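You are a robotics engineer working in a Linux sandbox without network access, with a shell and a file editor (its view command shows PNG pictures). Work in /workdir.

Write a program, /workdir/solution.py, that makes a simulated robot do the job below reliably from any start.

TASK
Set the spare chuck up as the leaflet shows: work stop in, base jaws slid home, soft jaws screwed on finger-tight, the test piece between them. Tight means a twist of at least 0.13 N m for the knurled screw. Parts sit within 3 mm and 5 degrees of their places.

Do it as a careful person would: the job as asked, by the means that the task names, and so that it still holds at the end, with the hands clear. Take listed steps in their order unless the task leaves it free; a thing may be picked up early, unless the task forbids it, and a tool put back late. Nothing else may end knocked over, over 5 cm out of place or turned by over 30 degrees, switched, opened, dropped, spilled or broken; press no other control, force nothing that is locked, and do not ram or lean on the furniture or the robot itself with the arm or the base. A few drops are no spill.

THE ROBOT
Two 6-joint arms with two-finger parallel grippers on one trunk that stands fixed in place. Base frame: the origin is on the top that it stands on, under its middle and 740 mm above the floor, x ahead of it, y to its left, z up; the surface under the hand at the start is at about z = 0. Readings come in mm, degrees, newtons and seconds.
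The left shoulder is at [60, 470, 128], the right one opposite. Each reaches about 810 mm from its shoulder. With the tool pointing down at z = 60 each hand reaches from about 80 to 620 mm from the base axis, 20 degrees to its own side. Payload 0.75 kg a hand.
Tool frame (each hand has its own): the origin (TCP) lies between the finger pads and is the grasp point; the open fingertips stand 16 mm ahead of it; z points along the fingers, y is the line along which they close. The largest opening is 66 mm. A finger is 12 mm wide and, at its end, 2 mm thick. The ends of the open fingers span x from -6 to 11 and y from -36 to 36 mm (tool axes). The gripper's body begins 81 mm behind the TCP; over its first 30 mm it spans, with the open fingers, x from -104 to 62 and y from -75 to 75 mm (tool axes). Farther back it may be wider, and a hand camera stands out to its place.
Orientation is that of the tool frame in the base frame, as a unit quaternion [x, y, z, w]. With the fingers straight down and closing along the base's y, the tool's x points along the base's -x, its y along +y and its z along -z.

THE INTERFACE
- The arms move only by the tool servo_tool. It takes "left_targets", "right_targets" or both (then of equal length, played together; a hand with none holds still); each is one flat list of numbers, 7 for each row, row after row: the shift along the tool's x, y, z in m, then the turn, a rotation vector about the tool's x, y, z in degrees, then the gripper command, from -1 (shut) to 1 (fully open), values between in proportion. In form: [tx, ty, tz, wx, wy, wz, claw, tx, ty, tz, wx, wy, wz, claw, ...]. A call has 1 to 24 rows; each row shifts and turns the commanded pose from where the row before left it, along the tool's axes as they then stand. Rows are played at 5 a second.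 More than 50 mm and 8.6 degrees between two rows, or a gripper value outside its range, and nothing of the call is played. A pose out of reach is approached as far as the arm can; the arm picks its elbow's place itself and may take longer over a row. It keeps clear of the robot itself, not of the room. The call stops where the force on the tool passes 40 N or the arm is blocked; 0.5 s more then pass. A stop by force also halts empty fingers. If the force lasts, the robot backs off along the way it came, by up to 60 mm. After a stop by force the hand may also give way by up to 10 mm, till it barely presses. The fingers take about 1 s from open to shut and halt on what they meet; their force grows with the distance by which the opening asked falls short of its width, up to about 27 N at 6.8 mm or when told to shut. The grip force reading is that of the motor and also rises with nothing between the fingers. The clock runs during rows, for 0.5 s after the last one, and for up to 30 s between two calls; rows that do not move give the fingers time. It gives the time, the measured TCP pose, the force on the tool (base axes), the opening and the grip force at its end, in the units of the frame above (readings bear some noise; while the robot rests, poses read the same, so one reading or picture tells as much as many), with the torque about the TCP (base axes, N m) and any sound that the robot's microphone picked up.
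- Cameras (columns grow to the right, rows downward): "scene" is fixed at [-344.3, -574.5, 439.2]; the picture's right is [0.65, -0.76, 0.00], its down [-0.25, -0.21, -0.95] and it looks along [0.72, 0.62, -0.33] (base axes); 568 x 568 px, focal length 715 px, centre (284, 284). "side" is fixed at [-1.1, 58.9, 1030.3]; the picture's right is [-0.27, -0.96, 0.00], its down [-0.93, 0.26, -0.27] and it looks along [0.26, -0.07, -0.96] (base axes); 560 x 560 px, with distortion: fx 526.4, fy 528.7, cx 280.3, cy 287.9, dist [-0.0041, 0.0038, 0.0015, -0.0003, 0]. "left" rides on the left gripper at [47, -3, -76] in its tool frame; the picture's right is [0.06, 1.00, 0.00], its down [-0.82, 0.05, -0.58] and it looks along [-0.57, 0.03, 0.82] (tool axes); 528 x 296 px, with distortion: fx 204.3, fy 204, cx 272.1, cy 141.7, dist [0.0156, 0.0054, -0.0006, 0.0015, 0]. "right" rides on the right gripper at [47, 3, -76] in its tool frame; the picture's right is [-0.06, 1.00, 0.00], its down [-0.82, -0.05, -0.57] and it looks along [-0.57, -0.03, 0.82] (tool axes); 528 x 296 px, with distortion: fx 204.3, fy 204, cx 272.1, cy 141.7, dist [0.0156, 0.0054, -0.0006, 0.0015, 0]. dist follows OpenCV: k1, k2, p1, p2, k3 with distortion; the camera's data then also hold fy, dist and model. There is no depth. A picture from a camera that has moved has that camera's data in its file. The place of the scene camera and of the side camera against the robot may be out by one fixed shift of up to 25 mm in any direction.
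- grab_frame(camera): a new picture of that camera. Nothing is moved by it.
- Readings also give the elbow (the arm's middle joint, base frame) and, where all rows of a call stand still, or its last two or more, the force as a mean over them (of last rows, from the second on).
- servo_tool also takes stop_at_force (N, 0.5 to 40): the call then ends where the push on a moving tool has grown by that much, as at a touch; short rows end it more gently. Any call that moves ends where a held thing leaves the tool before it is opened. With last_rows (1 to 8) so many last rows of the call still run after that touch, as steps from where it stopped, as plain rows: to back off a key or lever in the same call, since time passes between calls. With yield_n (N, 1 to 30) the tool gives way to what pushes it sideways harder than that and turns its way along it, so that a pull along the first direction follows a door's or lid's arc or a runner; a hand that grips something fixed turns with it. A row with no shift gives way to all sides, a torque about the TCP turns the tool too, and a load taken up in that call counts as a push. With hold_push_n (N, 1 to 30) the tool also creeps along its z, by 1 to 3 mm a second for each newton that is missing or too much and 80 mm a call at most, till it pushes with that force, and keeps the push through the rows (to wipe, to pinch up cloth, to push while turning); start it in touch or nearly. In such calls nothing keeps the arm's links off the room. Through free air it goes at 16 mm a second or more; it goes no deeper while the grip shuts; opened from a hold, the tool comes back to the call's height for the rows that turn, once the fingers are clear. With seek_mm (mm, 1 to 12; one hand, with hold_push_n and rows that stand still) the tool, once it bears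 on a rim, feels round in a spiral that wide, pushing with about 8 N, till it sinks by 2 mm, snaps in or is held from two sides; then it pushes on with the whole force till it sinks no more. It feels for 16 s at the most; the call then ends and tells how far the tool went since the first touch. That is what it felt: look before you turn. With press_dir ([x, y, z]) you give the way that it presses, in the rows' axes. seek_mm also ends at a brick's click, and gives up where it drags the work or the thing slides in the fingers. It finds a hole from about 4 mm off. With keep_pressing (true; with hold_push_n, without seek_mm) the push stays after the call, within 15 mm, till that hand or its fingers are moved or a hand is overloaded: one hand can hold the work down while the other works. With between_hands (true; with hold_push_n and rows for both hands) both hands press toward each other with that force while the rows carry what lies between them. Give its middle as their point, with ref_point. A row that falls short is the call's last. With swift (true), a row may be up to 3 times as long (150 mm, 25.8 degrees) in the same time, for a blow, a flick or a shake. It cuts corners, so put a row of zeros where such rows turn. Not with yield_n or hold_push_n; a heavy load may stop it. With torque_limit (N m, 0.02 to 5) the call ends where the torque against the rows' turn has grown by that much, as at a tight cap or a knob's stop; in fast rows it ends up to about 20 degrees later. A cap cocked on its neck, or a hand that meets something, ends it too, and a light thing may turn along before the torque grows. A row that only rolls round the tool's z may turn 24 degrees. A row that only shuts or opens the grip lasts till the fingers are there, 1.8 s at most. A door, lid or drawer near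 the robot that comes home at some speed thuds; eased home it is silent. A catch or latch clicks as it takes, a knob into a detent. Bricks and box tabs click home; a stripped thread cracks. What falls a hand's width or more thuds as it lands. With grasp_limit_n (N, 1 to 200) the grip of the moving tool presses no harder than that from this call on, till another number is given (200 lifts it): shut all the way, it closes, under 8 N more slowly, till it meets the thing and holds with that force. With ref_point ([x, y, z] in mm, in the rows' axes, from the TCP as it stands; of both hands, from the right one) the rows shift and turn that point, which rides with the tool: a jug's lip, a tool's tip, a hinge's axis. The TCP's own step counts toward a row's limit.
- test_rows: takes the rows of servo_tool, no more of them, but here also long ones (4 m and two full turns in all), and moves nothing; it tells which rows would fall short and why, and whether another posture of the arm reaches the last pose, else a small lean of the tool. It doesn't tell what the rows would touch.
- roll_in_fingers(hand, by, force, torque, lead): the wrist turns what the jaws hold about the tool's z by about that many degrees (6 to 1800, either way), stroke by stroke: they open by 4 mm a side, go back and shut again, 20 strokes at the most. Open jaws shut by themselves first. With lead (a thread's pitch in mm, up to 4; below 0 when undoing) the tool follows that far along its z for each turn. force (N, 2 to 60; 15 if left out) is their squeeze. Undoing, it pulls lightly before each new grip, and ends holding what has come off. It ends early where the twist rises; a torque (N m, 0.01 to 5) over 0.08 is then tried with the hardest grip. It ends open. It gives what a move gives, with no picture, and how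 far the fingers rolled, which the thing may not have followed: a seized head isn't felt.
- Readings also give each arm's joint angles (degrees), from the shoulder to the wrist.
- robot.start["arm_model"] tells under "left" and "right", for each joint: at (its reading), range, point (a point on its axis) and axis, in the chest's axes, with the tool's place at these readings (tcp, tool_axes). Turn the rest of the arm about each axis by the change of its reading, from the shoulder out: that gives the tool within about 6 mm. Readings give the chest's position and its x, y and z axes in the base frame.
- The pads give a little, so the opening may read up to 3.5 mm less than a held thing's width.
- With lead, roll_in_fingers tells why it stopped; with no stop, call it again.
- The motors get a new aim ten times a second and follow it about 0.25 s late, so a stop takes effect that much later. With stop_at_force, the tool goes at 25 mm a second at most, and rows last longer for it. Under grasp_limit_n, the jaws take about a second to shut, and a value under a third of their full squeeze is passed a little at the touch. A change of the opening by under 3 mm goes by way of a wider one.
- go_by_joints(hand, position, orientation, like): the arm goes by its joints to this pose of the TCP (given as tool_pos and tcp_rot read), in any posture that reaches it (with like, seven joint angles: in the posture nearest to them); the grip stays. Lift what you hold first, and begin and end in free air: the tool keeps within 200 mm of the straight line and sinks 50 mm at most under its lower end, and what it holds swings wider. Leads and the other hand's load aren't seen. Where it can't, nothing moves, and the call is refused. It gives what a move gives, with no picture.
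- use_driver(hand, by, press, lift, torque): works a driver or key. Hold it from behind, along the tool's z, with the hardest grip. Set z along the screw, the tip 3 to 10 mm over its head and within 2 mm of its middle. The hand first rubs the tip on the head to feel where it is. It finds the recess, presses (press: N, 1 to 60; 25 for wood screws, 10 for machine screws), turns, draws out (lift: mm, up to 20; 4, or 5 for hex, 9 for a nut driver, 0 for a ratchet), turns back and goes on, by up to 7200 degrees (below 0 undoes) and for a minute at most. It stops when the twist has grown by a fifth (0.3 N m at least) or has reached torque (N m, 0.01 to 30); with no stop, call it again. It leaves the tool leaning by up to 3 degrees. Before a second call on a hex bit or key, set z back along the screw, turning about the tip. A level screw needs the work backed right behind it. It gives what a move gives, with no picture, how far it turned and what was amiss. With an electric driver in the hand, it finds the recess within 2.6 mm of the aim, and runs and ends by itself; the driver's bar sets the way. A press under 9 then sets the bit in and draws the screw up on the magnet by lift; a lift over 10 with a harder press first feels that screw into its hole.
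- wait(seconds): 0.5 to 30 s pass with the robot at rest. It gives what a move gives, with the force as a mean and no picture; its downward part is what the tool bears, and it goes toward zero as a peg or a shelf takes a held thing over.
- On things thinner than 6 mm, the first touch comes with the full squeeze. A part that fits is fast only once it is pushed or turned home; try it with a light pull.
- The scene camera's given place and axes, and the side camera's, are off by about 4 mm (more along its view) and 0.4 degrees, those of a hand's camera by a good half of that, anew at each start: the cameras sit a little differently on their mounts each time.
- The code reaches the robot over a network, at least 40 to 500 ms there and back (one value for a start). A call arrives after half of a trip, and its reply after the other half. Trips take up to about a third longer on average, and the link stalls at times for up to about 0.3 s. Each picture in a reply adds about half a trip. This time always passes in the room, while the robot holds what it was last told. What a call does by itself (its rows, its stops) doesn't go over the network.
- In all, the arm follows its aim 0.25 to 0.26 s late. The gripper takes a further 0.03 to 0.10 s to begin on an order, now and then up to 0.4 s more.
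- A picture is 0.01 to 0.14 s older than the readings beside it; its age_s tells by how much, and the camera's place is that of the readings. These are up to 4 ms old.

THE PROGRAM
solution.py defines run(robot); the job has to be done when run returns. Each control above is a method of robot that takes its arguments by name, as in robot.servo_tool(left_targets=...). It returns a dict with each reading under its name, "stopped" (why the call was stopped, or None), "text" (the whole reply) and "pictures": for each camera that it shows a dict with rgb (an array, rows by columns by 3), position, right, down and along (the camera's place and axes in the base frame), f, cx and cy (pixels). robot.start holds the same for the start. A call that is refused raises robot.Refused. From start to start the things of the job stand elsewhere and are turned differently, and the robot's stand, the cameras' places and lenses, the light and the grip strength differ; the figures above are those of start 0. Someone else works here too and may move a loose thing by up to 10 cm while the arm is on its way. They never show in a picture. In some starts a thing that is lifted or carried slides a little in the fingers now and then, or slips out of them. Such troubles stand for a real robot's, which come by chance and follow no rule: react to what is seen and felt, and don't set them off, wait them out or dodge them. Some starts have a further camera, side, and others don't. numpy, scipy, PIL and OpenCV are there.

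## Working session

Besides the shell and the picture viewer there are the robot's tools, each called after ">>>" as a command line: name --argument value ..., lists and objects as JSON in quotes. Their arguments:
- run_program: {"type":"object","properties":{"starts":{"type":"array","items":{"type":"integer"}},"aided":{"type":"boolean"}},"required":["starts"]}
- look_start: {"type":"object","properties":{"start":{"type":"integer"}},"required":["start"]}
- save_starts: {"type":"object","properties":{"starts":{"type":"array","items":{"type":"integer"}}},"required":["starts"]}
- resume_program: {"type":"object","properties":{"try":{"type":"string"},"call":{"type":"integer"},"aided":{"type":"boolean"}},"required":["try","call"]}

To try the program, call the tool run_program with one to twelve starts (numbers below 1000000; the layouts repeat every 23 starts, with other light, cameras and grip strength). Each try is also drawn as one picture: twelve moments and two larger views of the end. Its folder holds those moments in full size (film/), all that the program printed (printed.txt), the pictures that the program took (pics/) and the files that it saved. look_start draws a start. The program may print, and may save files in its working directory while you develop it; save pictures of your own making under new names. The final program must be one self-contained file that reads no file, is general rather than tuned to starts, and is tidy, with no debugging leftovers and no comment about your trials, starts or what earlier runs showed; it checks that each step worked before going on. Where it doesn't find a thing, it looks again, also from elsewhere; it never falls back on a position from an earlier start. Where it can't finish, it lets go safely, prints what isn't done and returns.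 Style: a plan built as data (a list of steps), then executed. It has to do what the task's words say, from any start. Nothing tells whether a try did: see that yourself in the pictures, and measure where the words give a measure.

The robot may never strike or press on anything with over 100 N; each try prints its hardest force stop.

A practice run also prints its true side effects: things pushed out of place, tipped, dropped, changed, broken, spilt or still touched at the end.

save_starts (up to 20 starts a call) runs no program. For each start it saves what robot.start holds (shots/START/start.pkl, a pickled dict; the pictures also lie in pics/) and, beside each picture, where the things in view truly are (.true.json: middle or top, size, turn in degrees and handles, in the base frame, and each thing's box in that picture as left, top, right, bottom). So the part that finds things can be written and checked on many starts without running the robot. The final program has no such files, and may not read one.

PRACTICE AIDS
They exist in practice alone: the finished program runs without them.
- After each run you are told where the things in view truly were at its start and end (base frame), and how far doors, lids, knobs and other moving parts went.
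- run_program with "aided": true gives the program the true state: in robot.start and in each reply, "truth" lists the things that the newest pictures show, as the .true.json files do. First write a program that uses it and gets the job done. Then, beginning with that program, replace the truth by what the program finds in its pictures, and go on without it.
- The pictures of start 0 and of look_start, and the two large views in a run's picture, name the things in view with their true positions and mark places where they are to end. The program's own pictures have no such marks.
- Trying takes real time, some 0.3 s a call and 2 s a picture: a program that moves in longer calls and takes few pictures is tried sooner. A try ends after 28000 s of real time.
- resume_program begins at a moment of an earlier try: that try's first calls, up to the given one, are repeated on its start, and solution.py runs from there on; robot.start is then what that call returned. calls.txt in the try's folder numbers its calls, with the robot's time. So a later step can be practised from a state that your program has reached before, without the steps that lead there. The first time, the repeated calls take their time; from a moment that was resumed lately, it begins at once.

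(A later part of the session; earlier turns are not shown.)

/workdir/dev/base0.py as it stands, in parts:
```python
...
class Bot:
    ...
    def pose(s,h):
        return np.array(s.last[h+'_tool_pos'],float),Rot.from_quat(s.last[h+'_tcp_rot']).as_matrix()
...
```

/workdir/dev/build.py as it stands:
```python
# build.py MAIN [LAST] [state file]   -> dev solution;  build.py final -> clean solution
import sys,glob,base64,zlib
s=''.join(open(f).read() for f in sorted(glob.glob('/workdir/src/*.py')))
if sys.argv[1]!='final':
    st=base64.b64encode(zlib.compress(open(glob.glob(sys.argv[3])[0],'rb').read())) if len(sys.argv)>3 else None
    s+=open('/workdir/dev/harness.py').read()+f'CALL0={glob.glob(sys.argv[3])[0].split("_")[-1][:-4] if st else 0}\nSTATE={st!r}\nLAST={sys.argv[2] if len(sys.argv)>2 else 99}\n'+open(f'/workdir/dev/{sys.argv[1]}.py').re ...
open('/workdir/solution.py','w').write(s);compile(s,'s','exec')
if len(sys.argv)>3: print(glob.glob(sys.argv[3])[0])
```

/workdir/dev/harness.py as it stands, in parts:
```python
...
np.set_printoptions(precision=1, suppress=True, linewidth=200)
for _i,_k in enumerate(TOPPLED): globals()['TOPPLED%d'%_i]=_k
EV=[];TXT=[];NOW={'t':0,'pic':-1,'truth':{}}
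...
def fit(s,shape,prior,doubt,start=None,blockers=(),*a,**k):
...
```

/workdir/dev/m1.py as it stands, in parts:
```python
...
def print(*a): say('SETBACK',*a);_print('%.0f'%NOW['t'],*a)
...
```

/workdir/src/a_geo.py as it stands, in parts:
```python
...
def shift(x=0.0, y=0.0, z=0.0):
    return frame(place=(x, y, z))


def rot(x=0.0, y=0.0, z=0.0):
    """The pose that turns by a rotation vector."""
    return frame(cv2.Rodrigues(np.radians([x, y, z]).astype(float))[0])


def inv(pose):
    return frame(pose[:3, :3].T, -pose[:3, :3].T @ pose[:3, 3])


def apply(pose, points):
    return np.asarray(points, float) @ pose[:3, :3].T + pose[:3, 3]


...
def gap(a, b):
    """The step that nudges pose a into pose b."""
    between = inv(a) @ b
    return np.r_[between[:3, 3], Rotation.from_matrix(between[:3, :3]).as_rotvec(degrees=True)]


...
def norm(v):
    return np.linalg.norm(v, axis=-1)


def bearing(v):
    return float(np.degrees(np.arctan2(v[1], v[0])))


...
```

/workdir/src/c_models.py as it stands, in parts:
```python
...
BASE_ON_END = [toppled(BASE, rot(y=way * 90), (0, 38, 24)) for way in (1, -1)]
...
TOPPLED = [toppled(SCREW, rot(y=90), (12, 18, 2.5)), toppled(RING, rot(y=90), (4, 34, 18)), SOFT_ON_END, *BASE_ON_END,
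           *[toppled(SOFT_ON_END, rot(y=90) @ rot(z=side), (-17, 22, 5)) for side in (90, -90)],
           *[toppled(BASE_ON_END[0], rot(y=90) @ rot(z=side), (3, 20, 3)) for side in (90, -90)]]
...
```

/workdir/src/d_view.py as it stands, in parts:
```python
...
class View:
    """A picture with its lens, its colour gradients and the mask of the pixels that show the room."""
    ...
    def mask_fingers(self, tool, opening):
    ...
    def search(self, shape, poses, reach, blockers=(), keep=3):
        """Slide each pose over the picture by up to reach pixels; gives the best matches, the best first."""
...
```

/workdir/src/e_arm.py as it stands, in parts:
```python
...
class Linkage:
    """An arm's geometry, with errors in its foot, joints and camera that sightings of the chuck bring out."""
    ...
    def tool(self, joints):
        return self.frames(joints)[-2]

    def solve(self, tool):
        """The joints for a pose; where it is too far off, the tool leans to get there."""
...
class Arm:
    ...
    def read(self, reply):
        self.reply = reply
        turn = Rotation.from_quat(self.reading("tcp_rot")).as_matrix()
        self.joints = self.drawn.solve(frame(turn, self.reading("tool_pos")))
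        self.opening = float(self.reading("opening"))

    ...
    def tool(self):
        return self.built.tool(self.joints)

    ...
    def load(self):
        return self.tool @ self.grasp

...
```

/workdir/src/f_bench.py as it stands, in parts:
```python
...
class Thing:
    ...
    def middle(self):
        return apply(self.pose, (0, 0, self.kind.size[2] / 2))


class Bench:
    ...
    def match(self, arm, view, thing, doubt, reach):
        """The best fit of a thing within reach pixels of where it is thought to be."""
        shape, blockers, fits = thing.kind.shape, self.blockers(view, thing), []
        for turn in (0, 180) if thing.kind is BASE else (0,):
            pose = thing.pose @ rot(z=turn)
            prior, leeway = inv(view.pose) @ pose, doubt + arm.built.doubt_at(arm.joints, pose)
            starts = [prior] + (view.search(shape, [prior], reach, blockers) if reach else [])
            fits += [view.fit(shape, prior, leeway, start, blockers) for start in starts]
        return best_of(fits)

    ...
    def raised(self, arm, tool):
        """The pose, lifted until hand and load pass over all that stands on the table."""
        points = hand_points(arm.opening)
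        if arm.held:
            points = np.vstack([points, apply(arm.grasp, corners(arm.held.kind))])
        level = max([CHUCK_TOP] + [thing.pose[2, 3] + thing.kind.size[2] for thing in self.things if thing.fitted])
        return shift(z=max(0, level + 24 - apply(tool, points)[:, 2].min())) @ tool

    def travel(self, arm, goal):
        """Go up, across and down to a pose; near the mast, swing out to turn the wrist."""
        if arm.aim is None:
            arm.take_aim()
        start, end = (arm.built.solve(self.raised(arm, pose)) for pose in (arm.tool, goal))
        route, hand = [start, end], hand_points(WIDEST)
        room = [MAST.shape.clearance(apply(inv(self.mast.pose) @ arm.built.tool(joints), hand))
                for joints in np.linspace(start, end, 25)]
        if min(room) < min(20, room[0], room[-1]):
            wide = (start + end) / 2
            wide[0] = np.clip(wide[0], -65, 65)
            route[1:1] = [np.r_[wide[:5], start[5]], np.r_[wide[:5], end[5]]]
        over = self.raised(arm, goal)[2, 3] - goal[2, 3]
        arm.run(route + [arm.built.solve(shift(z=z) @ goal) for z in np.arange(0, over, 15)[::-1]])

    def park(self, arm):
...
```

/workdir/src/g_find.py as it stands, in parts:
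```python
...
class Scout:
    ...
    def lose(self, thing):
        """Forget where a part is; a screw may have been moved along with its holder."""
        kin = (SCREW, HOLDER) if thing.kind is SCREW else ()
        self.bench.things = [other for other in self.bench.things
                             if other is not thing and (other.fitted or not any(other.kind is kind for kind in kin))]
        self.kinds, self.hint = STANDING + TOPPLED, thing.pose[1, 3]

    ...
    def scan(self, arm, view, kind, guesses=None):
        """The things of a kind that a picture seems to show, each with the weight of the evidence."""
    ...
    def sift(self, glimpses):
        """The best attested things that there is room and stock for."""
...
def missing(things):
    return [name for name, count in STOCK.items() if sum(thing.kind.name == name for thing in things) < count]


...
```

View /workdir/v/a.png

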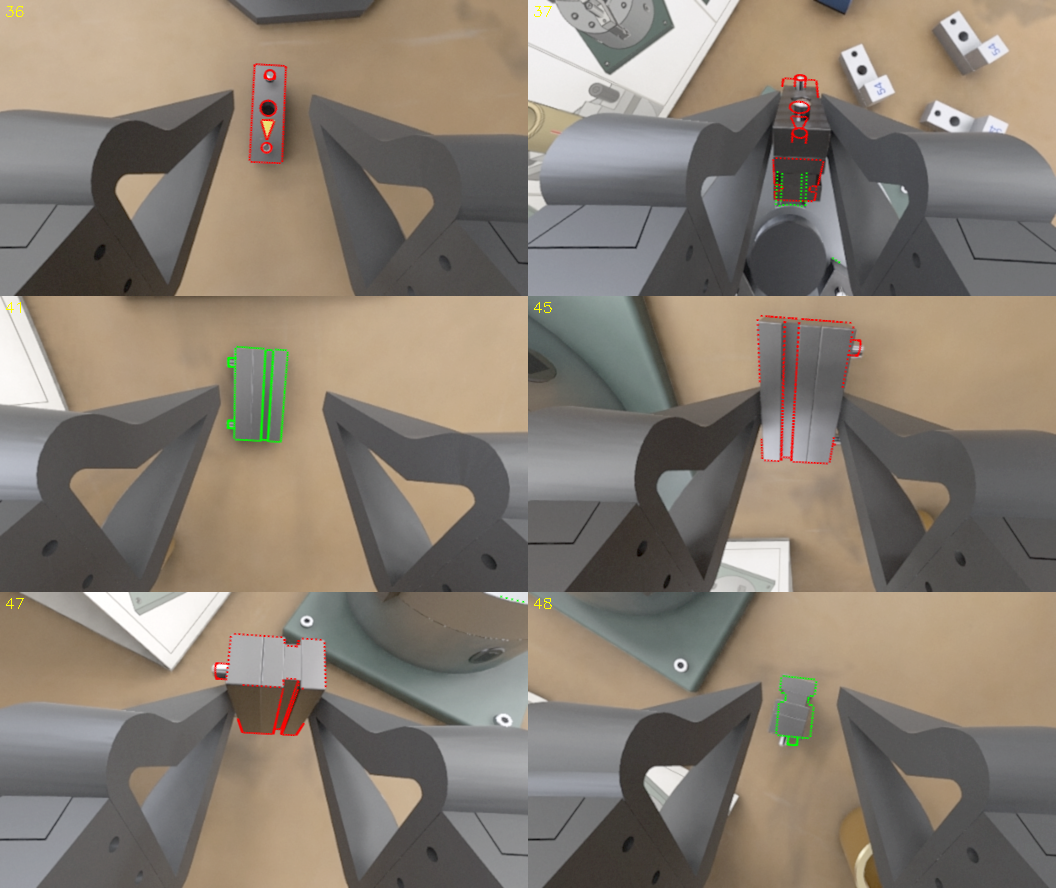

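```bash
cd /workdir && cat dev/p1.py | head -30; cat > /tmp/d.py <<'E'
import sys,glob,pickle
exec(''.join(open(f).read() for f in sorted(glob.glob('/workdir/src/*.py'))))
L=Linkage('left',0)
for run in ('019_start8','019_start4','018_start14','018_start17'):
  EV=pickle.load(open(f'/workdir/runs/{run}/ev.pkl','rb'));pic=0
  for e in EV:
    if e[0]=='pic': pic=e[1]
    if e[0]=='move' and len(e[3])>=2:
        p=e[3]
        for a,b in zip(p,p[1:]):
            z=[apply(L.tool(j),(0,0,17))[2] for j in np.linspace(a,b,15)]
            if min(z)<min(z[0],z[-1])-10: print(run,pic,e[1],e[6],np.round([z[0],min(z),z[-1]]))
E
python3 /tmp/d.py
```

```text
# offline: planner feasibility on all layouts + toppled cases
import glob,pickle,sys,time,json,types
for f in sorted(glob.glob('/workdir/src/*.py')): exec(open(f).read())
np.set_printoptions(precision=1,suppress=True,linewidth=200)
K={k.name:k for k in (HOLDER,STOP,BASE,SOFT,SCREW,RING)}
def make(s):
    st=pickle.load(open(f'/workdir/shots/{s}/start.pkl','rb'));job=Job(types.SimpleNamespace(start=st));b=job.bench
    D={}
    for f in glob.glob(f'/workdir/shots/{s}/**/*.true.json',recursive=True):
        T=json.load(open(f));T=T['things'] if isinstance(T,dict) else T
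        for t in T: D[(t['name'],tuple(t['centre']))]=t
    c=[t['centre'] for t in D.values() if t['name']=='parts bin'];c=(c[0][0]-250,c[0][1]+490) if c else (335,0)
    b.chuck=Thing(CHUCK,shift(*c));b.things.append(b.chuck)
    for t in D.values():
        if t['name'] in K: b.things.append(Thing(K[t['name']],shift(*t['centre'][:2],t['foot_top_z'][0])@rot(z=t['yaw'])))
    job.scout.hint=None;return job
class Done(Exception): pass
LOG=[]
def pick(s,thing,kind,ways):
    c=s.plan_grasp(thing,kind,ways)
    if not c: raise Setback('no hand')
    LOG.append('%s%s%.0f/%.0f'%(kind.name[0],c.arm.side[0].upper(),np.degrees(np.arcsin(-inv(c.grasp)[2,0])),c.cost));thing.kind,thing.pose=kind,c.end;s.last=thing;return c.arm,c.end
Fitter.pick=pick;Fitter.put_down=lambda s,a,p:LOG.append('(down)')
_f=Fitter.fetch
def fetch(s,*a): _f(s,*a);raise Done
Fitter.fetch=fetch
for n in('lower','slide'):
    def w(s,*a,f=getattr(Fitter,n)):
        try: f(s,*a)
        except Done: s.last.fitted=True;return s.last
019_start8 1 right None [135.  99. 140.]
019_start8 4 left None [152. 120. 153.]
019_start8 36 left base jaw [135.  87. 131.]
019_start4 1 right None [156. 121. 153.]
019_start4 4 left None [157. 116. 142.]
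018_start14 1 right None [145. 118. 158.]
018_start14 4 left None [153. 125. 161.]
018_start17 1 right None [136.  95. 133.]
018_start17 4 left None [154. 120. 150.]
018_start17 42 left soft jaw [119.  95. 117.]
018_start17 51 right None [135. 124. 135.]
018_start17 55 left knurled screw [178. 141. 178.]
```

```bash
cd /workdir && python3 - <<'E'
import re
p='src/f_bench.py';s=open(p).read()
s=s.replace('''    def travel(self, arm, goal):''','''    def lifted(self, arm, joints):
        """The joints, with the wrist held high enough for the same."""
        for _ in range(3):
            joints = np.r_[arm.built.solve(self.raised(arm, arm.built.tool(joints)))[:3], joints[3:]]
        return joints

    def travel(self, arm, goal):''')
s=s.replace('''        over = self.raised(arm, goal)[2, 3] - goal[2, 3]
        arm.run(route + [arm.built.solve(shift(z=z) @ goal) for z in np.arange(0, over, 15)[::-1]])
''','''        across = [self.lifted(arm, joints) for a, b in zip(route, route[1:])
                  for joints in np.linspace(a, b, int(np.abs(b - a)[:5].max() / 20) + 2)[1:]]
        heights = np.arange(0, self.raised(arm, goal)[2, 3] - goal[2, 3], 15)[::-1]
        arm.run([start, *across[:-1], end] + [arm.built.solve(shift(z=z) @ goal) for z in heights])
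''')
s=s.replace('''            starts = [prior] + (view.search(shape, [prior], reach, blockers) if reach else [])
''','''            twists = [0] if thing.kind.round else np.sqrt(doubt[5, 5]) * np.linspace(-2, 2, 9)
            guesses = [prior @ rot(z=twist) for twist in twists]
            starts = [prior] + (view.search(shape, guesses, reach, blockers) if reach else [])
''')
open(p,'w').write(s)
E
cat > /tmp/d.py <<'E'
import sys,glob,pickle,types,cv2
exec(''.join(open(f).read() for f in sorted(glob.glob('/workdir/src/*.py'))))
np.set_printoptions(precision=1,suppress=True,linewidth=200)
EV=pickle.load(open(f'/workdir/runs/019_start8/ev.pkl','rb'))
P={e[1]:e for e in EV if e[0]=='pic'};V={e[1]:e for e in EV if e[0]=='view'}
F=[e for e in EV if e[0]=='fit' and e[1]==48 and e[2]!='chuck']
p=dict(P[48][3]);p['rgb']=cv2.imdecode(p['rgb'],1);v=View(p);v.mask_fingers(inv(V[48][4]),V[48][5]);v.pose=V[48][3]
prior,doubt=F[0][4],F[0][5]
for k in BASE_ON_END:
  for st in v.search(k.shape,[prior@rot(z=a) for a in np.linspace(-16,16,9)],20):
    f=v.fit(k.shape,prior,doubt,st);print(f.share,f.hits,gap(prior,f.pose))
E
python3 /tmp/d.py; sed -n 30,50p dev/p1.py
```

```text
0.5773195876288659 56 [  3.7  -3.5  -0.2   0.    0.  -11.4]
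0.5773195876288659 56 [  3.7  -3.5  -0.2   0.    0.  -11.4]
0.5773195876288659 56 [  3.7  -3.5  -0.1   0.    0.  -11.3]
0.47959183673469385 47 [  3.7  -3.6  -0.4  -0.    0.1 -11.4]
0.3645833333333333 35 [  3.1  -3.4   0.6   0.   -0.1 -11.1]
0.46938775510204084 46 [  3.7  -3.6  -0.4  -0.    0.1 -11.4]
        except Done: s.last.fitted=True;return s.last
    setattr(Fitter,n,w)
def go(a):
    s,mode=a;job=make(s);LOG.clear();t=time.time();rs=np.random.RandomState(s)
    if mode:
        for nm in (BASE,SOFT,SCREW,RING):
            th=[t for t in job.bench.things if t.kind is nm];ks=[k for k in TOPPLED if k.name==nm.name]
            if not th: continue
            th=th[rs.randint(len(th))];th.kind=ks[rs.randint(len(ks))]
            th.pose=shift(*th.pose[:2,3]+((-55,0) if nm is SCREW else 0))@rot(z=rs.rand()*360)
    for step in PLAN[1:]:
        if step.action in(Job.fit_stop,Job.fit_base_jaw,Job.fit_soft_jaw,Job.set_screw,Job.fit_test_piece):
            try: step.action(job,*step.arguments)
            except (Setback,AttributeError) as e: LOG.append('FAIL:'+str(e)[:32])
            except KeyError: pass
    return f'{s} {job.bench.chuck.pose[:2,3]} {time.time()-t:.0f}s '+' '.join(l for l in LOG if not l.endswith('0/0'))
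if __name__=='__main__':
    from multiprocessing import Pool
    print('\n'.join(Pool(2).map(go,[(s,int(sys.argv[1])) for s in range(0,23,int(sys.argv[2]))])))
```

```bash
cd /workdir && cat > dev/r1.py <<'E'
# r1.py RUN STATE_i first last name: replay a re-survey offline from a saved state (the part `name` nearest to x,y is lost first)
import sys,glob,pickle,types,cv2,io
exec(''.join(open(f).read() for f in sorted(glob.glob('/workdir/src/*.py'))))
np.set_printoptions(precision=1,suppress=True,linewidth=200)
for _i,_k in enumerate(TOPPLED): globals()['TOPPLED%d'%_i]=_k
run='/workdir/runs/'+sys.argv[1].replace('s','_start')
class U(pickle.Unpickler):
    def persistent_load(s,k): return None if k=='robot' else globals()[k]
job,_=U(open(glob.glob(f'{run}/state_{sys.argv[2]}_*')[0],'rb')).load();b=job.bench
EV=pickle.load(open(f'{run}/ev.pkl','rb'))
P={e[1]:e for e in EV if e[0]=='pic'};V={e[1]:e for e in EV if e[0]=='view'}
def view(i):
    p=dict(P[i][3]);p['rgb']=cv2.imdecode(p['rgb'],1);v=View(p);v.mask_fingers(inv(V[i][4]),V[i][5]);v.pose=V[i][3]
    a=b.arms[V[i][2]=='right'];a.joints=V[i][6];return a,v
def kn(k): return next(n for n,v in globals().items() if v is k and n not in('_k','k'))
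def ds(t): return f'{kn(t.kind)} {t.pose[:3,3]} {bearing(t.pose[:,0]):.0f}'
if len(sys.argv)>3:
    x,y=map(float,sys.argv[5].split(','))
    job.scout.lose(min(b.things,key=lambda t:norm(t.middle[:2]-(x,y))));G=[]
    for i in range(int(sys.argv[3]),int(sys.argv[4])+1):
        a,v=view(i);g=[q for k in job.scout.kinds if k.name in missing(b.things) for q in job.scout.scan(a,v,k)];G+=g
        print(i,[f'{w:.2f} {ds(t)}' for w,t in g],'=>',[ds(t) for t in job.scout.sift(G)])
E
time python3 dev/r1.py 019s8 4 49 64 242,429
```

```text
49 [] => []
50 [] => []
51 [] => []
52 ['0.05 TOPPLED7 [279.8 201.    0. ] -179', '0.00 TOPPLED7 [313.8 201.3   0. ] -180', '0.05 TOPPLED8 [279.8 201.    0. ] 1', '0.00 TOPPLED8 [316.1 201.3   0. ] 0'] => []
53 [] => []
54 [] => []
55 ['0.02 TOPPLED7 [518.  -67.5   0. ] -86', '0.10 TOPPLED7 [519.4 -86.2   0. ] -86', '0.02 TOPPLED8 [518.  -67.5   0. ] 94', '0.10 TOPPLED8 [519.4 -86.2   0. ] 94'] => []
56 [] => []
57 [] => []
58 ['0.16 TOPPLED7 [283.1 -17.6   0. ] 1', '0.04 TOPPLED7 [404.5 -16.5   0. ] 0', '0.16 TOPPLED8 [283.1 -17.6   0. ] -179', '0.04 TOPPLED8 [404.5 -16.5   0. ] -180'] => []
59 ['0.17 TOPPLED7 [ 539.1 -401.     0. ] -90', '0.03 TOPPLED7 [ 504.7 -363.7    0. ] -89', '0.17 TOPPLED8 [ 539.1 -401.     0. ] 90', '0.03 TOPPLED8 [ 504.7 -363.7    0. ] 91'] => []
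60 ['0.00 TOPPLED7 [277.5 200.6   0. ] -179', '0.00 TOPPLED8 [277.5 200.6   0. ] 1'] => []
61 [] => []
62 ['0.05 TOPPLED7 [277.3 199.4   0. ] -178', '0.05 TOPPLED8 [277.3 199.4   0. ] 2'] => []
63 [] => []
64 ['0.09 TOPPLED7 [277.6 203.1   0. ] -179', '0.09 TOPPLED8 [277.6 203.1   0. ] 1'] => ['TOPPLED7 [277.6 203.1   0. ] -179']
real	2m36.206s
user	2m36.580s
sys	0m0.212s
```

```bash
cd /workdir && python3 dev/build.py m1
```

```text
(no output)
```

>>> run_program --starts '[8,1,9,20,22,2,13,3,6,11]' --aided true

```text
start 8: the program ran to its end; ended at 854 s after 523 calls; force stops 0; side effects: none; picture: runs/020_start8/film.png
truly, at the start (base frame, mm): work stop middle [442.0, 285.0, 17.0], turned -98.0 degrees; base jaw middle [247.0, 269.0, 21.0], turned 164.0 degrees; soft jaw middle [241.0, -76.0, 15.0], turned 7.0 degrees; base jaw middle [335.0, 316.0, 21.0], turned -151.0 degrees; soft jaw middle [351.0, -67.0, 15.0], turned -34.0 degrees; base jaw middle [242.0, 429.0, 21.0], turned 172.0 degrees; soft jaw middle [279.0, -157.0, 15.0], turned -25.0 degrees; test piece middle [455.0, 399.0, 24.0], turned -66.0 degrees; knurled screw middle [426.0, -142.0, 25.0], turned -82.0 degrees; knurled screw middle [433.0, -192.0, 25.0], turned -82.0 degrees; knurled screw middle [439.0, -241.0, 25.0], turned -82.0 degrees; screw holder middle [433.0, -192.0, 12.0], turned -82.0 degrees; leaflet middle [595.0, 77.0, 133.0], turned -86.0 degrees; parts bin middle [585.0, -390.0, 63.0], turned -90.0 degrees
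truly, at the end (base frame, mm): work stop middle [335.0, 100.0, 69.0], turned 171.0 degrees; base jaw middle [275.0, 100.0, 69.0], turned 179.0 degrees; soft jaw middle [364.0, 150.0, 97.0], turned 60.0 degrees; base jaw middle [366.0, 152.0, 69.0], turned 60.0 degrees; soft jaw middle [277.0, 100.0, 97.0], turned 179.0 degrees; base jaw middle [365.0, 47.0, 69.0], turned -60.0 degrees; soft jaw middle [364.0, 49.0, 97.0], turned -60.0 degrees; test piece middle [336.0, 100.0, 110.0], turned 81.0 degrees; knurled screw middle [272.0, 100.0, 97.0], turned 127.0 degrees; knurled screw middle [367.0, 155.0, 97.0], turned 144.0 degrees; knurled screw middle [367.0, 45.0, 97.0], turned -156.0 degrees; screw holder middle [432.0, -192.0, 12.0], turned -82.0 degrees; parts bin middle [585.0, -390.0, 63.0], turned -90.0 degrees

start 1: the program ran to its end; ended at 800 s after 489 calls; force stops 0; side effects: none; picture: runs/020_start1/film.png
truly, at the start (base frame, mm): work stop middle [271.0, 212.0, 17.0], turned -116.0 degrees; base jaw middle [171.0, 241.0, 21.0], turned 176.0 degrees; soft jaw middle [120.0, -106.0, 15.0], turned -88.0 degrees; base jaw middle [67.0, 229.0, 21.0], turned 150.0 degrees; soft jaw middle [177.0, -178.0, 15.0], turned -5.0 degrees; base jaw middle [139.0, 313.0, 21.0], turned 2.0 degrees; soft jaw middle [197.0, -302.0, 15.0], turned -87.0 degrees; test piece middle [319.0, 350.0, 24.0], turned -88.0 degrees; knurled screw middle [252.0, -104.0, 25.0], turned -87.0 degrees; knurled screw middle [254.0, -154.0, 25.0], turned -87.0 degrees; knurled screw middle [257.0, -204.0, 25.0], turned -87.0 degrees; leaflet middle [446.0, 35.0, 133.0], turned -85.0 degrees; parts bin middle [435.0, -440.0, 63.0], turned -90.0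 degrees; screw holder middle [254.0, -154.0, 12.0], turned -87.0 degrees
truly, at the end (base frame, mm): work stop middle [186.0, 50.0, 69.0], turned -153.0 degrees; base jaw middle [124.0, 50.0, 69.0], turned 180.0 degrees; soft jaw middle [126.0, 50.0, 97.0], turned -179.0 degrees; base jaw middle [215.0, 103.0, 69.0], turned 59.0 degrees; soft jaw middle [214.0, 100.0, 97.0], turned 59.0 degrees; base jaw middle [215.0, -2.0, 69.0], turned -60.0 degrees; soft jaw middle [214.0, 0.0, 97.0], turned -60.0 degrees; test piece middle [184.0, 50.0, 110.0], turned 68.0 degrees; knurled screw middle [121.0, 50.0, 97.0], turned -161.0 degrees; knurled screw middle [217.0, 105.0, 97.0], turned 80.0 degrees; knurled screw middle [217.0, -4.0, 97.0], turned -166.0 degrees; parts bin middle [435.0, -440.0, 63.0], turned -90.0 degrees; screw holder middle [254.0, -156.0, 12.0], turned -87.0 degrees; g clamp middle [495.0, 490.0, 13.0], turned -80.0 degrees; leaflet middle [446.0, 35.0, 133.0], turned -85.0 degrees

start 9: the program ran to its end; ended at 883 s after 532 calls; force stops 0; side effects: none; picture: runs/020_start9/film.png
truly, at the start (base frame, mm): work stop middle [316.0, 112.0, 17.0], turned -83.0 degrees; base jaw middle [80.0, 88.0, 21.0], turned -169.0 degrees; soft jaw middle [73.0, -219.0, 15.0], turned -14.0 degrees; base jaw middle [233.0, 170.0, 21.0], turned 177.0 degrees; soft jaw middle [185.0, -233.0, 15.0], turned 130.0 degrees; base jaw middle [209.0, 222.0, 21.0], turned -175.0 degrees; soft jaw middle [142.0, -314.0, 15.0], turned 27.0 degrees; test piece middle [339.0, 289.0, 24.0], turned 113.0 degrees; knurled screw middle [300.0, -270.0, 25.0], turned -100.0 degrees; knurled screw middle [291.0, -319.0, 25.0], turned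 -100.0 degrees; knurled screw middle [283.0, -368.0, 25.0], turned -100.0 degrees; screw holder middle [291.0, -319.0, 12.0], turned -100.0 degrees; g clamp middle [495.0, 390.0, 13.0], turned -80.0 degrees; parts bin middle [435.0, -540.0, 63.0], turned -90.0 degrees; leaflet middle [461.0, -42.0, 133.0], turned -89.0 degrees
truly, at the end (base frame, mm): work stop middle [185.0, -50.0, 69.0], turned -171.0 degrees; base jaw middle [124.0, -50.0, 69.0], turned -179.0 degrees; soft jaw middle [214.0, 0.0, 97.0], turned 59.0 degrees; base jaw middle [215.0, 3.0, 69.0], turned 59.0 degrees; soft jaw middle [127.0, -50.0, 97.0], turned -180.0 degrees; base jaw middle [215.0, -102.0, 69.0], turned -61.0 degrees; soft jaw middle [214.0, -100.0, 97.0], turned -61.0 degrees; test piece middle [185.0, -50.0, 110.0], turned 23.0 degrees; knurled screw middle [121.0, -50.0, 97.0], turned 99.0 degrees; knurled screw middle [217.0, 5.0, 97.0], turned -37.0 degrees; knurled screw middle [217.0, -105.0, 97.0], turned -144.0 degrees; screw holder middle [291.0, -319.0, 12.0], turned -100.0 degrees; parts bin middle [435.0, -540.0, 63.0], turned -90.0 degrees; g clamp middle [495.0, 390.0, 13.0], turned -80.0 degrees; leaflet middle [461.0, -42.0, 133.0], turned -89.0 degrees
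255 put a soft jaw on (slot 1): the soft jaw isn't where it was
281 put a soft jaw on (slot 1): the soft jaw has slipped from the fingers

start 20: the program ran to its end; ended at 563 s after 251 calls; force stops 5, the hardest at 67 N; side effects: ck soft1 on the floor; picture: runs/020_start20/film.png
truly, at the start (base frame, mm): work stop middle [277.0, 158.0, 17.0], turned -88.0 degrees; base jaw middle [96.0, 179.0, 21.0], turned -167.0 degrees; soft jaw middle [177.0, -161.0, 15.0], turned 2.0 degrees; base jaw middle [177.0, 178.0, 21.0], turned 37.0 degrees; soft jaw middle [78.0, -227.0, 15.0], turned -17.0 degrees; base jaw middle [224.0, 332.0, 21.0], turned -178.0 degrees; soft jaw middle [58.0, -290.0, 15.0], turned -155.0 degrees; test piece middle [350.0, 320.0, 24.0], turned -67.0 degrees; knurled screw middle [287.0, -237.0, 25.0], turned -82.0 degrees; knurled screw middle [294.0, -287.0, 25.0], turned -82.0 degrees; knurled screw middle [301.0, -336.0, 25.0], turned -82.0 degrees; g clamp middle [495.0, 440.0, 13.0], turned -80.0 degrees; screw holder middle [294.0, -287.0, 12.0], turned -82.0 degrees; parts bin middle [435.0, -490.0, 63.0], turned -90.0 degrees; leaflet middle [433.0, 44.0, 133.0], turned -93.0 degrees
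truly, at the end (base frame, mm): work stop middle [185.0, 0.0, 69.0], turned -82.0 degrees; base jaw middle [215.0, 52.0, 69.0], turned 60.0 degrees; soft jaw middle [128.0, 0.0, 97.0], turned -180.0 degrees; base jaw middle [125.0, 0.0, 69.0], turned -180.0 degrees; soft jaw middle [-479.0, -81.0, -730.0], turned 59.0 degrees; base jaw middle [215.0, -52.0, 69.0], turned -60.0 degrees; soft jaw middle [214.0, 50.0, 97.0], turned 60.0 degrees; test piece middle [350.0, 320.0, 24.0], turned -67.0 degrees; knurled screw middle [287.0, -237.0, 25.0], turned -82.0 degrees; knurled screw middle [294.0, -287.0, 25.0], turned -82.0 degrees; knurled screw middle [301.0, -336.0, 25.0], turned -82.0 degrees; screw holder middle [294.0, -287.0, 12.0], turned -82.0 degrees; parts bin middle [435.0, -490.0, 63.0], turned -90.0 degrees; g clamp middle [495.0, 440.0, 13.0], turned -80.0 degrees; leaflet middle [456.0, 42.0, 133.0], turned -89.0 degrees
230 slide a base jaw home (slot 3): the base jaw has slipped from the fingers
335 put a soft jaw on (slot 2): the soft jaw has slipped from the fingers
386 put a soft jaw on (slot 2): the soft jaw isn't where it was
523 put a soft jaw on (slot 3): the left arm was stopped: stopped in row 8 (left hand): the force on the tool passed its limit at 54 N (the readings are from after the stop); the commanded pose is now the measured one
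532 put a soft jaw on (slot 3): the left arm was stopped: stopped in row 3 (left hand): the force on the tool passed its limit at 48 N (the readings are from after the stop); the commanded pose is now the measured one
542 put a soft jaw on (slot 3): the left arm was stopped: stopped in row 3 (left hand): the force on the tool passed its limit at 45 N (the readings are from after the stop); the commanded pose is now the measured one
551 put a soft jaw on (slot 3): the left arm was stopped: stopped in row 3 (left hand): the force on the tool passed its limit at 45 N (the readings are from after the stop); the commanded pose is now the measured one
559 put a soft jaw on (slot 3): the left arm was stopped: stopped in row 3 (left hand): the force on the tool passed its limit at 67 N (the readings are from after the stop); the commanded pose is now the measured one
563 GAVE UP at 7

start 22: the program ran to its end; ended at 965 s after 567 calls; force stops 0; side effects: none; picture: runs/020_start22/film.png
truly, at the start (base frame, mm): work stop middle [434.0, 222.0, 17.0], turned -33.0 degrees; base jaw middle [210.0, 142.0, 21.0], turned -116.0 degrees; soft jaw middle [177.0, 4.0, 15.0], turned 111.0 degrees; base jaw middle [335.0, 290.0, 21.0], turned -179.0 degrees; soft jaw middle [202.0, -119.0, 15.0], turned 107.0 degrees; base jaw middle [209.0, 354.0, 21.0], turned 164.0 degrees; soft jaw middle [291.0, -144.0, 15.0], turned -18.0 degrees; test piece middle [478.0, 361.0, 24.0], turned -118.0 degrees; knurled screw middle [414.0, -162.0, 25.0], turned -80.0 degrees; knurled screw middle [423.0, -211.0, 25.0], turned -80.0 degrees; knurled screw middle [432.0, -261.0, 25.0], turned -80.0 degrees; screw holder middle [423.0, -211.0, 12.0], turned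 -80.0 degrees; leaflet middle [608.0, 55.0, 133.0], turned -93.0 degrees; parts bin middle [585.0, -440.0, 63.0], turned -90.0 degrees
truly, at the end (base frame, mm): work stop middle [336.0, 50.0, 69.0], turned -78.0 degrees; base jaw middle [275.0, 50.0, 69.0], turned 180.0 degrees; soft jaw middle [277.0, 50.0, 97.0], turned 179.0 degrees; base jaw middle [366.0, 103.0, 69.0], turned 60.0 degrees; soft jaw middle [364.0, -1.0, 97.0], turned -61.0 degrees; base jaw middle [366.0, -3.0, 69.0], turned -60.0 degrees; soft jaw middle [365.0, 101.0, 97.0], turned 60.0 degrees; test piece middle [336.0, 50.0, 110.0], turned 44.0 degrees; knurled screw middle [272.0, 50.0, 97.0], turned 73.0 degrees; knurled screw middle [367.0, 106.0, 97.0], turned 150.0 degrees; knurled screw middle [367.0, -6.0, 97.0], turned 46.0 degrees; screw holder middle [423.0, -211.0, 12.0], turned -80.0 degrees; parts bin middle [585.0, -440.0, 63.0], turned -90.0 degrees
471 set a screw in (slot 3): the knurled screw has slipped from the fingers
852 put the test piece between the jaws: the test piece isn't where it was

start 2: the program ran to its end; ended at 934 s after 495 calls; force stops 0; side effects: none; picture: runs/020_start2/film.png
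truly, at the start (base frame, mm): work stop middle [425.0, 243.0, 17.0], turned -91.0 degrees; base jaw middle [227.0, 250.0, 21.0], turned 30.0 degrees; soft jaw middle [212.0, -62.0, 15.0], turned -1.0 degrees; base jaw middle [313.0, 259.0, 21.0], turned 178.0 degrees; soft jaw middle [307.0, -137.0, 15.0], turned -4.0 degrees; base jaw middle [297.0, 310.0, 21.0], turned 178.0 degrees; soft jaw middle [295.0, -204.0, 15.0], turned 8.0 degrees; test piece middle [363.0, 436.0, 24.0], turned -81.0 degrees; knurled screw middle [434.0, -87.0, 25.0], turned -92.0 degrees; knurled screw middle [432.0, -137.0, 25.0], turned -92.0 degrees; knurled screw middle [430.0, -187.0, 25.0], turned -92.0 degrees; screw holder middle [432.0, -137.0, 12.0], turned -92.0 degrees; leaflet middle [569.0, 108.0, 133.0], turned -90.0 degrees; parts bin middle [535.0, -390.0, 63.0], turned -90.0 degrees
truly, at the end (base frame, mm): work stop middle [285.0, 100.0, 69.0], turned 80.0 degrees; base jaw middle [224.0, 100.0, 69.0], turned -180.0 degrees; soft jaw middle [227.0, 100.0, 97.0], turned 179.0 degrees; base jaw middle [316.0, 152.0, 69.0], turned 60.0 degrees; soft jaw middle [314.0, 150.0, 97.0], turned 60.0 degrees; base jaw middle [316.0, 47.0, 69.0], turned -61.0 degrees; soft jaw middle [315.0, 49.0, 97.0], turned -61.0 degrees; test piece middle [284.0, 100.0, 110.0], turned 67.0 degrees; knurled screw middle [221.0, 100.0, 97.0], turned -179.0 degrees; knurled screw middle [317.0, 155.0, 97.0], turned 120.0 degrees; knurled screw middle [317.0, 44.0, 97.0], turned -165.0 degrees; parts bin middle [535.0, -390.0, 63.0], turned -90.0 degrees; screw holder middle [432.0, -137.0, 12.0], turned -92.0 degrees; g clamp middle [595.0, 540.0, 13.0], turned -80.0 degrees; leaflet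 middle [569.0, 108.0, 133.0], turned -90.0 degrees
167 put the work stop in: the work stop isn't where it was

start 13: the program ran to its end; ended at 947 s after 528 calls; force stops 0; side effects: none; picture: runs/020_start13/film.png
truly, at the start (base frame, mm): work stop middle [416.0, 254.0, 17.0], turned 153.0 degrees; base jaw middle [189.0, 292.0, 21.0], turned -146.0 degrees; soft jaw middle [175.0, -67.0, 15.0], turned 171.0 degrees; base jaw middle [376.0, 341.0, 21.0], turned 72.0 degrees; soft jaw middle [159.0, -144.0, 15.0], turned 38.0 degrees; base jaw middle [250.0, 421.0, 21.0], turned -175.0 degrees; soft jaw middle [232.0, -194.0, 15.0], turned -68.0 degrees; test piece middle [388.0, 430.0, 24.0], turned -101.0 degrees; knurled screw middle [362.0, -148.0, 25.0], turned -73.0 degrees; knurled screw middle [376.0, -196.0, 25.0], turned -73.0 degrees; knurled screw middle [391.0, -243.0, 25.0], turned -73.0 degrees; screw holder middle [376.0, -196.0, 12.0], turned -73.0 degrees; parts bin middle [535.0, -390.0, 63.0], turned -90.0 degrees; leaflet middle [566.0, 90.0, 133.0], turned -90.0 degrees
truly, at the end (base frame, mm): work stop middle [285.0, 100.0, 69.0], turned -53.0 degrees; base jaw middle [224.0, 100.0, 69.0], turned 180.0 degrees; soft jaw middle [226.0, 100.0, 97.0], turned 179.0 degrees; base jaw middle [315.0, 152.0, 69.0], turned 60.0 degrees; soft jaw middle [314.0, 150.0, 97.0], turned 59.0 degrees; base jaw middle [315.0, 48.0, 69.0], turned -60.0 degrees; soft jaw middle [314.0, 50.0, 97.0], turned -60.0 degrees; test piece middle [285.0, 100.0, 110.0], turned -15.0 degrees; knurled screw middle [221.0, 100.0, 97.0], turned 139.0 degrees; knurled screw middle [317.0, 155.0, 97.0], turned 154.0 degrees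; knurled screw middle [316.0, 45.0, 97.0], turned -146.0 degrees; screw holder middle [376.0, -195.0, 12.0], turned -73.0 degrees; parts bin middle [535.0, -390.0, 63.0], turned -90.0 degrees; g clamp middle [595.0, 540.0, 13.0], turned -80.0 degrees; leaflet middle [566.0, 90.0, 133.0], turned -90.0 degrees
191 slide a base jaw home (slot 3): the base jaw has slipped from the fingers

start 3: the program ran to its end; ended at 1709 s after 364 calls; force stops 0; side effects: none; picture: runs/020_start3/film.png
truly, at the start (base frame, mm): work stop middle [363.0, 277.0, 17.0], turned 25.0 degrees; base jaw middle [334.0, 206.0, 21.0], turned -14.0 degrees; soft jaw middle [266.0, -105.0, 15.0], turned -13.0 degrees; base jaw middle [161.0, 196.0, 21.0], turned 179.0 degrees; soft jaw middle [162.0, -99.0, 15.0], turned 25.0 degrees; base jaw middle [262.0, 310.0, 21.0], turned 167.0 degrees; soft jaw middle [218.0, -284.0, 15.0], turned 114.0 degrees; test piece middle [270.0, 407.0, 24.0], turned -79.0 degrees; knurled screw middle [410.0, -172.0, 25.0], turned -109.0 degrees; knurled screw middle [394.0, -219.0, 25.0], turned -109.0 degrees; knurled screw middle [377.0, -266.0, 25.0], turned -109.0 degrees; screw holder middle [394.0, -219.0, 12.0], turned -109.0 degrees; leaflet middle [566.0, -5.0, 133.0], turned -89.0 degrees; parts bin middle [535.0, -440.0, 63.0], turned -90.0 degrees
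truly, at the end (base frame, mm): work stop middle [285.0, 50.0, 69.0], turned 175.0 degrees; base jaw middle [225.0, 50.0, 69.0], turned 180.0 degrees; soft jaw middle [266.0, -105.0, 15.0], turned -13.0 degrees; base jaw middle [312.0, 245.0, 31.0], turned -98.0 degrees; soft jaw middle [162.0, -99.0, 15.0], turned 25.0 degrees; base jaw middle [315.0, 102.0, 69.0], turned 60.0 degrees; soft jaw middle [218.0, -284.0, 15.0], turned 114.0 degrees; test piece middle [270.0, 407.0, 24.0], turned -79.0 degrees; knurled screw middle [410.0, -172.0, 25.0], turned -109.0 degrees; knurled screw middle [394.0, -219.0, 25.0], turned -109.0 degrees; knurled screw middle [377.0, -266.0, 25.0], turned -109.0 degrees; screw holder middle [394.0, -219.0, 12.0], turned -109.0 degrees; parts bin middle [535.0, -440.0, 63.0], turned -90.0 degrees
194 slide a base jaw home (slot 2): the base jaw has slipped from the fingers
275 slide a base jaw home (slot 2): the base jaw isn't where it was
704 slide a base jaw home (slot 2): the base jaw has slipped from the fingers
1537 slide a base jaw home (slot 3): no hand can bring the base jaw to its place
1572 slide a base jaw home (slot 3): no hand can bring the base jaw to its place
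1606 slide a base jaw home (slot 3): no hand can bring the base jaw to its place
1640 slide a base jaw home (slot 3): no hand can bring the base jaw to its place
1674 slide a base jaw home (slot 3): no hand can bring the base jaw to its place
1708 GAVE UP at 4

start 6: the program ran to its end; ended at 848 s after 479 calls; force stops 0; side effects: none; picture: runs/020_start6/film.png
truly, at the start (base frame, mm): work stop middle [266.0, 248.0, 17.0], turned -86.0 degrees; base jaw middle [157.0, 277.0, 21.0], turned -162.0 degrees; soft jaw middle [95.0, -45.0, 15.0], turned 142.0 degrees; base jaw middle [65.0, 261.0, 21.0], turned -151.0 degrees; soft jaw middle [195.0, -65.0, 15.0], turned -53.0 degrees; base jaw middle [207.0, 384.0, 21.0], turned 176.0 degrees; soft jaw middle [158.0, -199.0, 15.0], turned -13.0 degrees; test piece middle [292.0, 367.0, 24.0], turned -114.0 degrees; knurled screw middle [300.0, -110.0, 25.0], turned -83.0 degrees; knurled screw middle [306.0, -160.0, 25.0], turned -83.0 degrees; knurled screw middle [312.0, -210.0, 25.0], turned -83.0 degrees; leaflet middle [464.0, 90.0, 133.0], turned -90.0 degrees; screw holder middle [306.0, -160.0, 12.0], turned -83.0 degrees; parts bin middle [435.0, -390.0, 63.0], turned -90.0 degrees
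truly, at the end (base frame, mm): work stop middle [185.0, 100.0, 69.0], turned -147.0 degrees; base jaw middle [124.0, 100.0, 69.0], turned 180.0 degrees; soft jaw middle [214.0, 150.0, 97.0], turned 59.0 degrees; base jaw middle [215.0, 152.0, 69.0], turned 60.0 degrees; soft jaw middle [126.0, 101.0, 97.0], turned -180.0 degrees; base jaw middle [215.0, 48.0, 69.0], turned -60.0 degrees; soft jaw middle [214.0, 50.0, 97.0], turned -60.0 degrees; test piece middle [184.0, 100.0, 110.0], turned 36.0 degrees; knurled screw middle [121.0, 100.0, 97.0], turned -8.0 degrees; knurled screw middle [217.0, 155.0, 97.0], turned 129.0 degrees; knurled screw middle [217.0, 46.0, 97.0], turned -142.0 degrees; parts bin middle [435.0, -390.0, 63.0], turned -90.0 degrees; screw holder middle [306.0, -159.0, 12.0], turned -83.0 degrees; g clamp middle [495.0, 540.0, 13.0], turned -80.0 degrees; leaflet middle [464.0, 90.0, 133.0], turned -90.0 degrees
757 put the test piece between the jaws: the test piece isn't where it was

start 11: the program ran to its end; ended at 1269 s after 691 calls; force stops 0; side effects: none; picture: runs/020_start11/film.png
truly, at the start (base frame, mm): work stop middle [384.0, 143.0, 17.0], turned -94.0 degrees; base jaw middle [173.0, 171.0, 21.0], turned 173.0 degrees; soft jaw middle [280.0, -163.0, 15.0], turned 31.0 degrees; base jaw middle [344.0, 224.0, 21.0], turned -119.0 degrees; soft jaw middle [309.0, -243.0, 15.0], turned -12.0 degrees; base jaw middle [224.0, 227.0, 21.0], turned -171.0 degrees; soft jaw middle [212.0, -263.0, 15.0], turned -9.0 degrees; test piece middle [476.0, 294.0, 24.0], turned -110.0 degrees; knurled screw middle [392.0, -212.0, 25.0], turned -74.0 degrees; knurled screw middle [406.0, -260.0, 25.0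], turned -74.0 degrees; knurled screw middle [419.0, -308.0, 25.0], turned -74.0 degrees; screw holder middle [406.0, -260.0, 12.0], turned -74.0 degrees; g clamp middle [595.0, 440.0, 13.0], turned -80.0 degrees; parts bin middle [535.0, -490.0, 63.0], turned -90.0 degrees; leaflet middle [565.0, -88.0, 133.0], turned -90.0 degrees
truly, at the end (base frame, mm): work stop middle [285.0, 0.0, 69.0], turned -95.0 degrees; base jaw middle [223.0, 0.0, 69.0], turned 180.0 degrees; soft jaw middle [225.0, 0.0, 97.0], turned 179.0 degrees; base jaw middle [317.0, 56.0, 69.0], turned 60.0 degrees; soft jaw middle [316.0, 53.0, 97.0], turned 59.0 degrees; base jaw middle [317.0, -55.0, 69.0], turned -60.0 degrees; soft jaw middle [316.0, -53.0, 97.0], turned -60.0 degrees; test piece middle [473.0, 292.0, 24.0], turned -107.0 degrees; knurled screw middle [220.0, 0.0, 97.0], turned -150.0 degrees; knurled screw middle [319.0, 58.0, 97.0], turned 151.0 degrees; knurled screw middle [319.0, -57.0, 97.0], turned -119.0 degrees; g clamp middle [595.0, 440.0, 13.0], turned -80.0 degrees; screw holder middle [406.0, -260.0, 12.0], turned -74.0 degrees; parts bin middle [535.0, -490.0, 63.0], turned -90.0 degrees; leaflet middle [565.0, -88.0, 133.0], turned -90.0 degrees
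1036 put the test piece between the jaws: the test piece doesn't go into its place
1198 put the test piece between the jaws: the test piece doesn't go into its place
1233 put the test piece between the jaws: the test piece isn't where it was
1248 put the test piece between the jaws: the test piece isn't where it was
1263 put the test piece between the jaws: the test piece isn't where it was
1269 GAVE UP at 20
```

```bash
cd /workdir; for s in 9 20 22 13 3; do echo "== $s"; grep -B4 -A0 "has slipped" runs/020_start$s/trace.txt | grep -v go_by | cut -c1-150; grep -A9 "has slipped" runs/020_start$s/trace.txt | grep -E "SURVEY|PLAN" | cut -c1-80; done
```

```text
== 9
277 145  grip<pick 1 r [281.8 -211.1 20.2] o23.1 F[-1 -0 5]  
278 146  move<pick 5 r [-143.9 149.0 -54.5 0.3 0.1 -22.3] o23.1 F[-0 0 -3]  
280 147  travel<lower 10 r [-89.3 69.0 24.0 1.2 -0.3 -11.4] o0.0 F[2 3 0]  stopped in row 7 (right hand): the held thing left the tool; the commanded 
281 SETBACK put a soft jaw on (slot 1): the soft jaw has slipped from the fingers
288 SURVEY pics 35 35 missing [] cpu 7
288 PLAN soft jaw [63 24 30] right pitch 0 cost 9 slack 144 [49 20 104 1 57 -103
== 20
225   pic 27 measure base jaw 0.77 197 [-1.2 -0.0 0.4 0.1 -0.2 0.3]
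227 107  move<settle 7 l [223.8 331.5 45.3] o37.8 F[2 0 2]  
228 108  grip<pick 1 l [223.6 331.8 44.8] o19.8 F[2 -1 9]  
230 109  move<pick 5 l [-329.6 200.2 -20.9 -0.8 -0.1 -117.5] o0.0 F[-0 -1 -3]  
230 SETBACK slide a base jaw home (slot 3): the base jaw has slipped from the fingers
--
330 162  grip<pick 1 r [74.0 -228.0 17.5] o23.1 F[1 -0 4]  
332 163  move<pick 6 r [-309.9 -23.7 -57.5 0.2 -0.2 -76.5] o23.1 F[0 -0 -3]  
334 164  travel<lower 17 r [-157.1 9.9 87.0 -0.3 0.7 -42.0] o0.0 F[2 4 0]  heard: thud stopped in row 10 (right hand): the held thing left the tool; t
335 SETBACK put a soft jaw on (slot 2): the soft jaw has slipped from the fingers
238 SURVEY pics 28 28 missing [] cpu 10
238 PLAN base jaw [62 20 34] left pitch 20 cost 20 slack 100 [-31 -3 135 -10 62 
370 SURVEY pics 37 40 missing [] cpu 28
== 22
467 252  grip<pick 1 r [433.1 -260.9 42.3] o16.7 F[-1 -1 3]  
468 253  move<pick 5 r [64.1 -256.7 -48.1]t0.1 o16.7 F[-0 -1 -3]  
470 254  travel<lower 24 r [66.9 -231.9 71.0]t4.5 o0.0 F[4 3 2]  stopped in row 8 (right hand): the held thing left the tool; the commanded pose is no
471 SETBACK set a screw in (slot 3): the knurled screw has slipped from the fingers
481 SURVEY pics 60 61 missing [] cpu 3
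481 PLAN knurled screw [41 18 18] right pitch 0 cost 18 slack 47 [31 49 53 -1 78
== 13
185   pic 23 measure base jaw 0.79 226 [-1.0 1.0 -0.7 -0.0 0.1 -0.1]
187 92  move<settle 7 l [257.9 416.0 42.9] o37.6 F[0 -0 1]  
189 93  grip<pick 1 l [257.7 415.8 42.4] o19.8 F[2 0 8]  
191 94  move<pick 6 l [-355.9 131.1 -21.2 0.1 0.0 -115.1] o0.0 F[0 -1 -3]  
191 SETBACK slide a base jaw home (slot 3): the base jaw has slipped from the fingers
200 SURVEY pics 24 24 missing [] cpu 10
200 PLAN base jaw [62 20 34] left pitch 10 cost 10 slack 111 [-12 -9 140 -1 62 1
== 3
189 83  grip<pick 1 l [168.6 197.1 41.1] o19.7 F[-0 2 8]  
191 84  move<pick 5 l [6.5 182.6 -22.3 -0.3 -0.7 118.6] o19.7 F[-0 0 -6]  
194 85  travel<slide 21 l [4.7 115.9 67.9 0.2 -1.1 74.8] o0.0 F[2 -3 1]  heard: thud stopped in row 10 (left hand): the held thing left the tool; the 
194 SETBACK slide a base jaw home (slot 2): the base jaw has slipped from the fingers
--
700 188  grip<pick 1 l [269.1 310.4 41.1] o19.7 F[0 -0 6]  
702 189  move<pick 5 l [153.6 153.4 -22.2 0.3 -0.5 107.2] o19.7 F[0 -1 -6]  
704 190  travel<slide 19 l [133.1 116.6 72.6 0.0 -0.2 83.6] o0.0 F[2 -2 1]  stopped in row 7 (left hand): the held thing left the tool; the commanded 
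704 SETBACK slide a base jaw home (slot 2): the base jaw has slipped from the fingers
225 SURVEY pics 24 26 missing [] cpu 30
225 PLAN base jaw [62 34 20] left pitch -20 cost 30 slack 349 [-68 -5 144 29 35 
```

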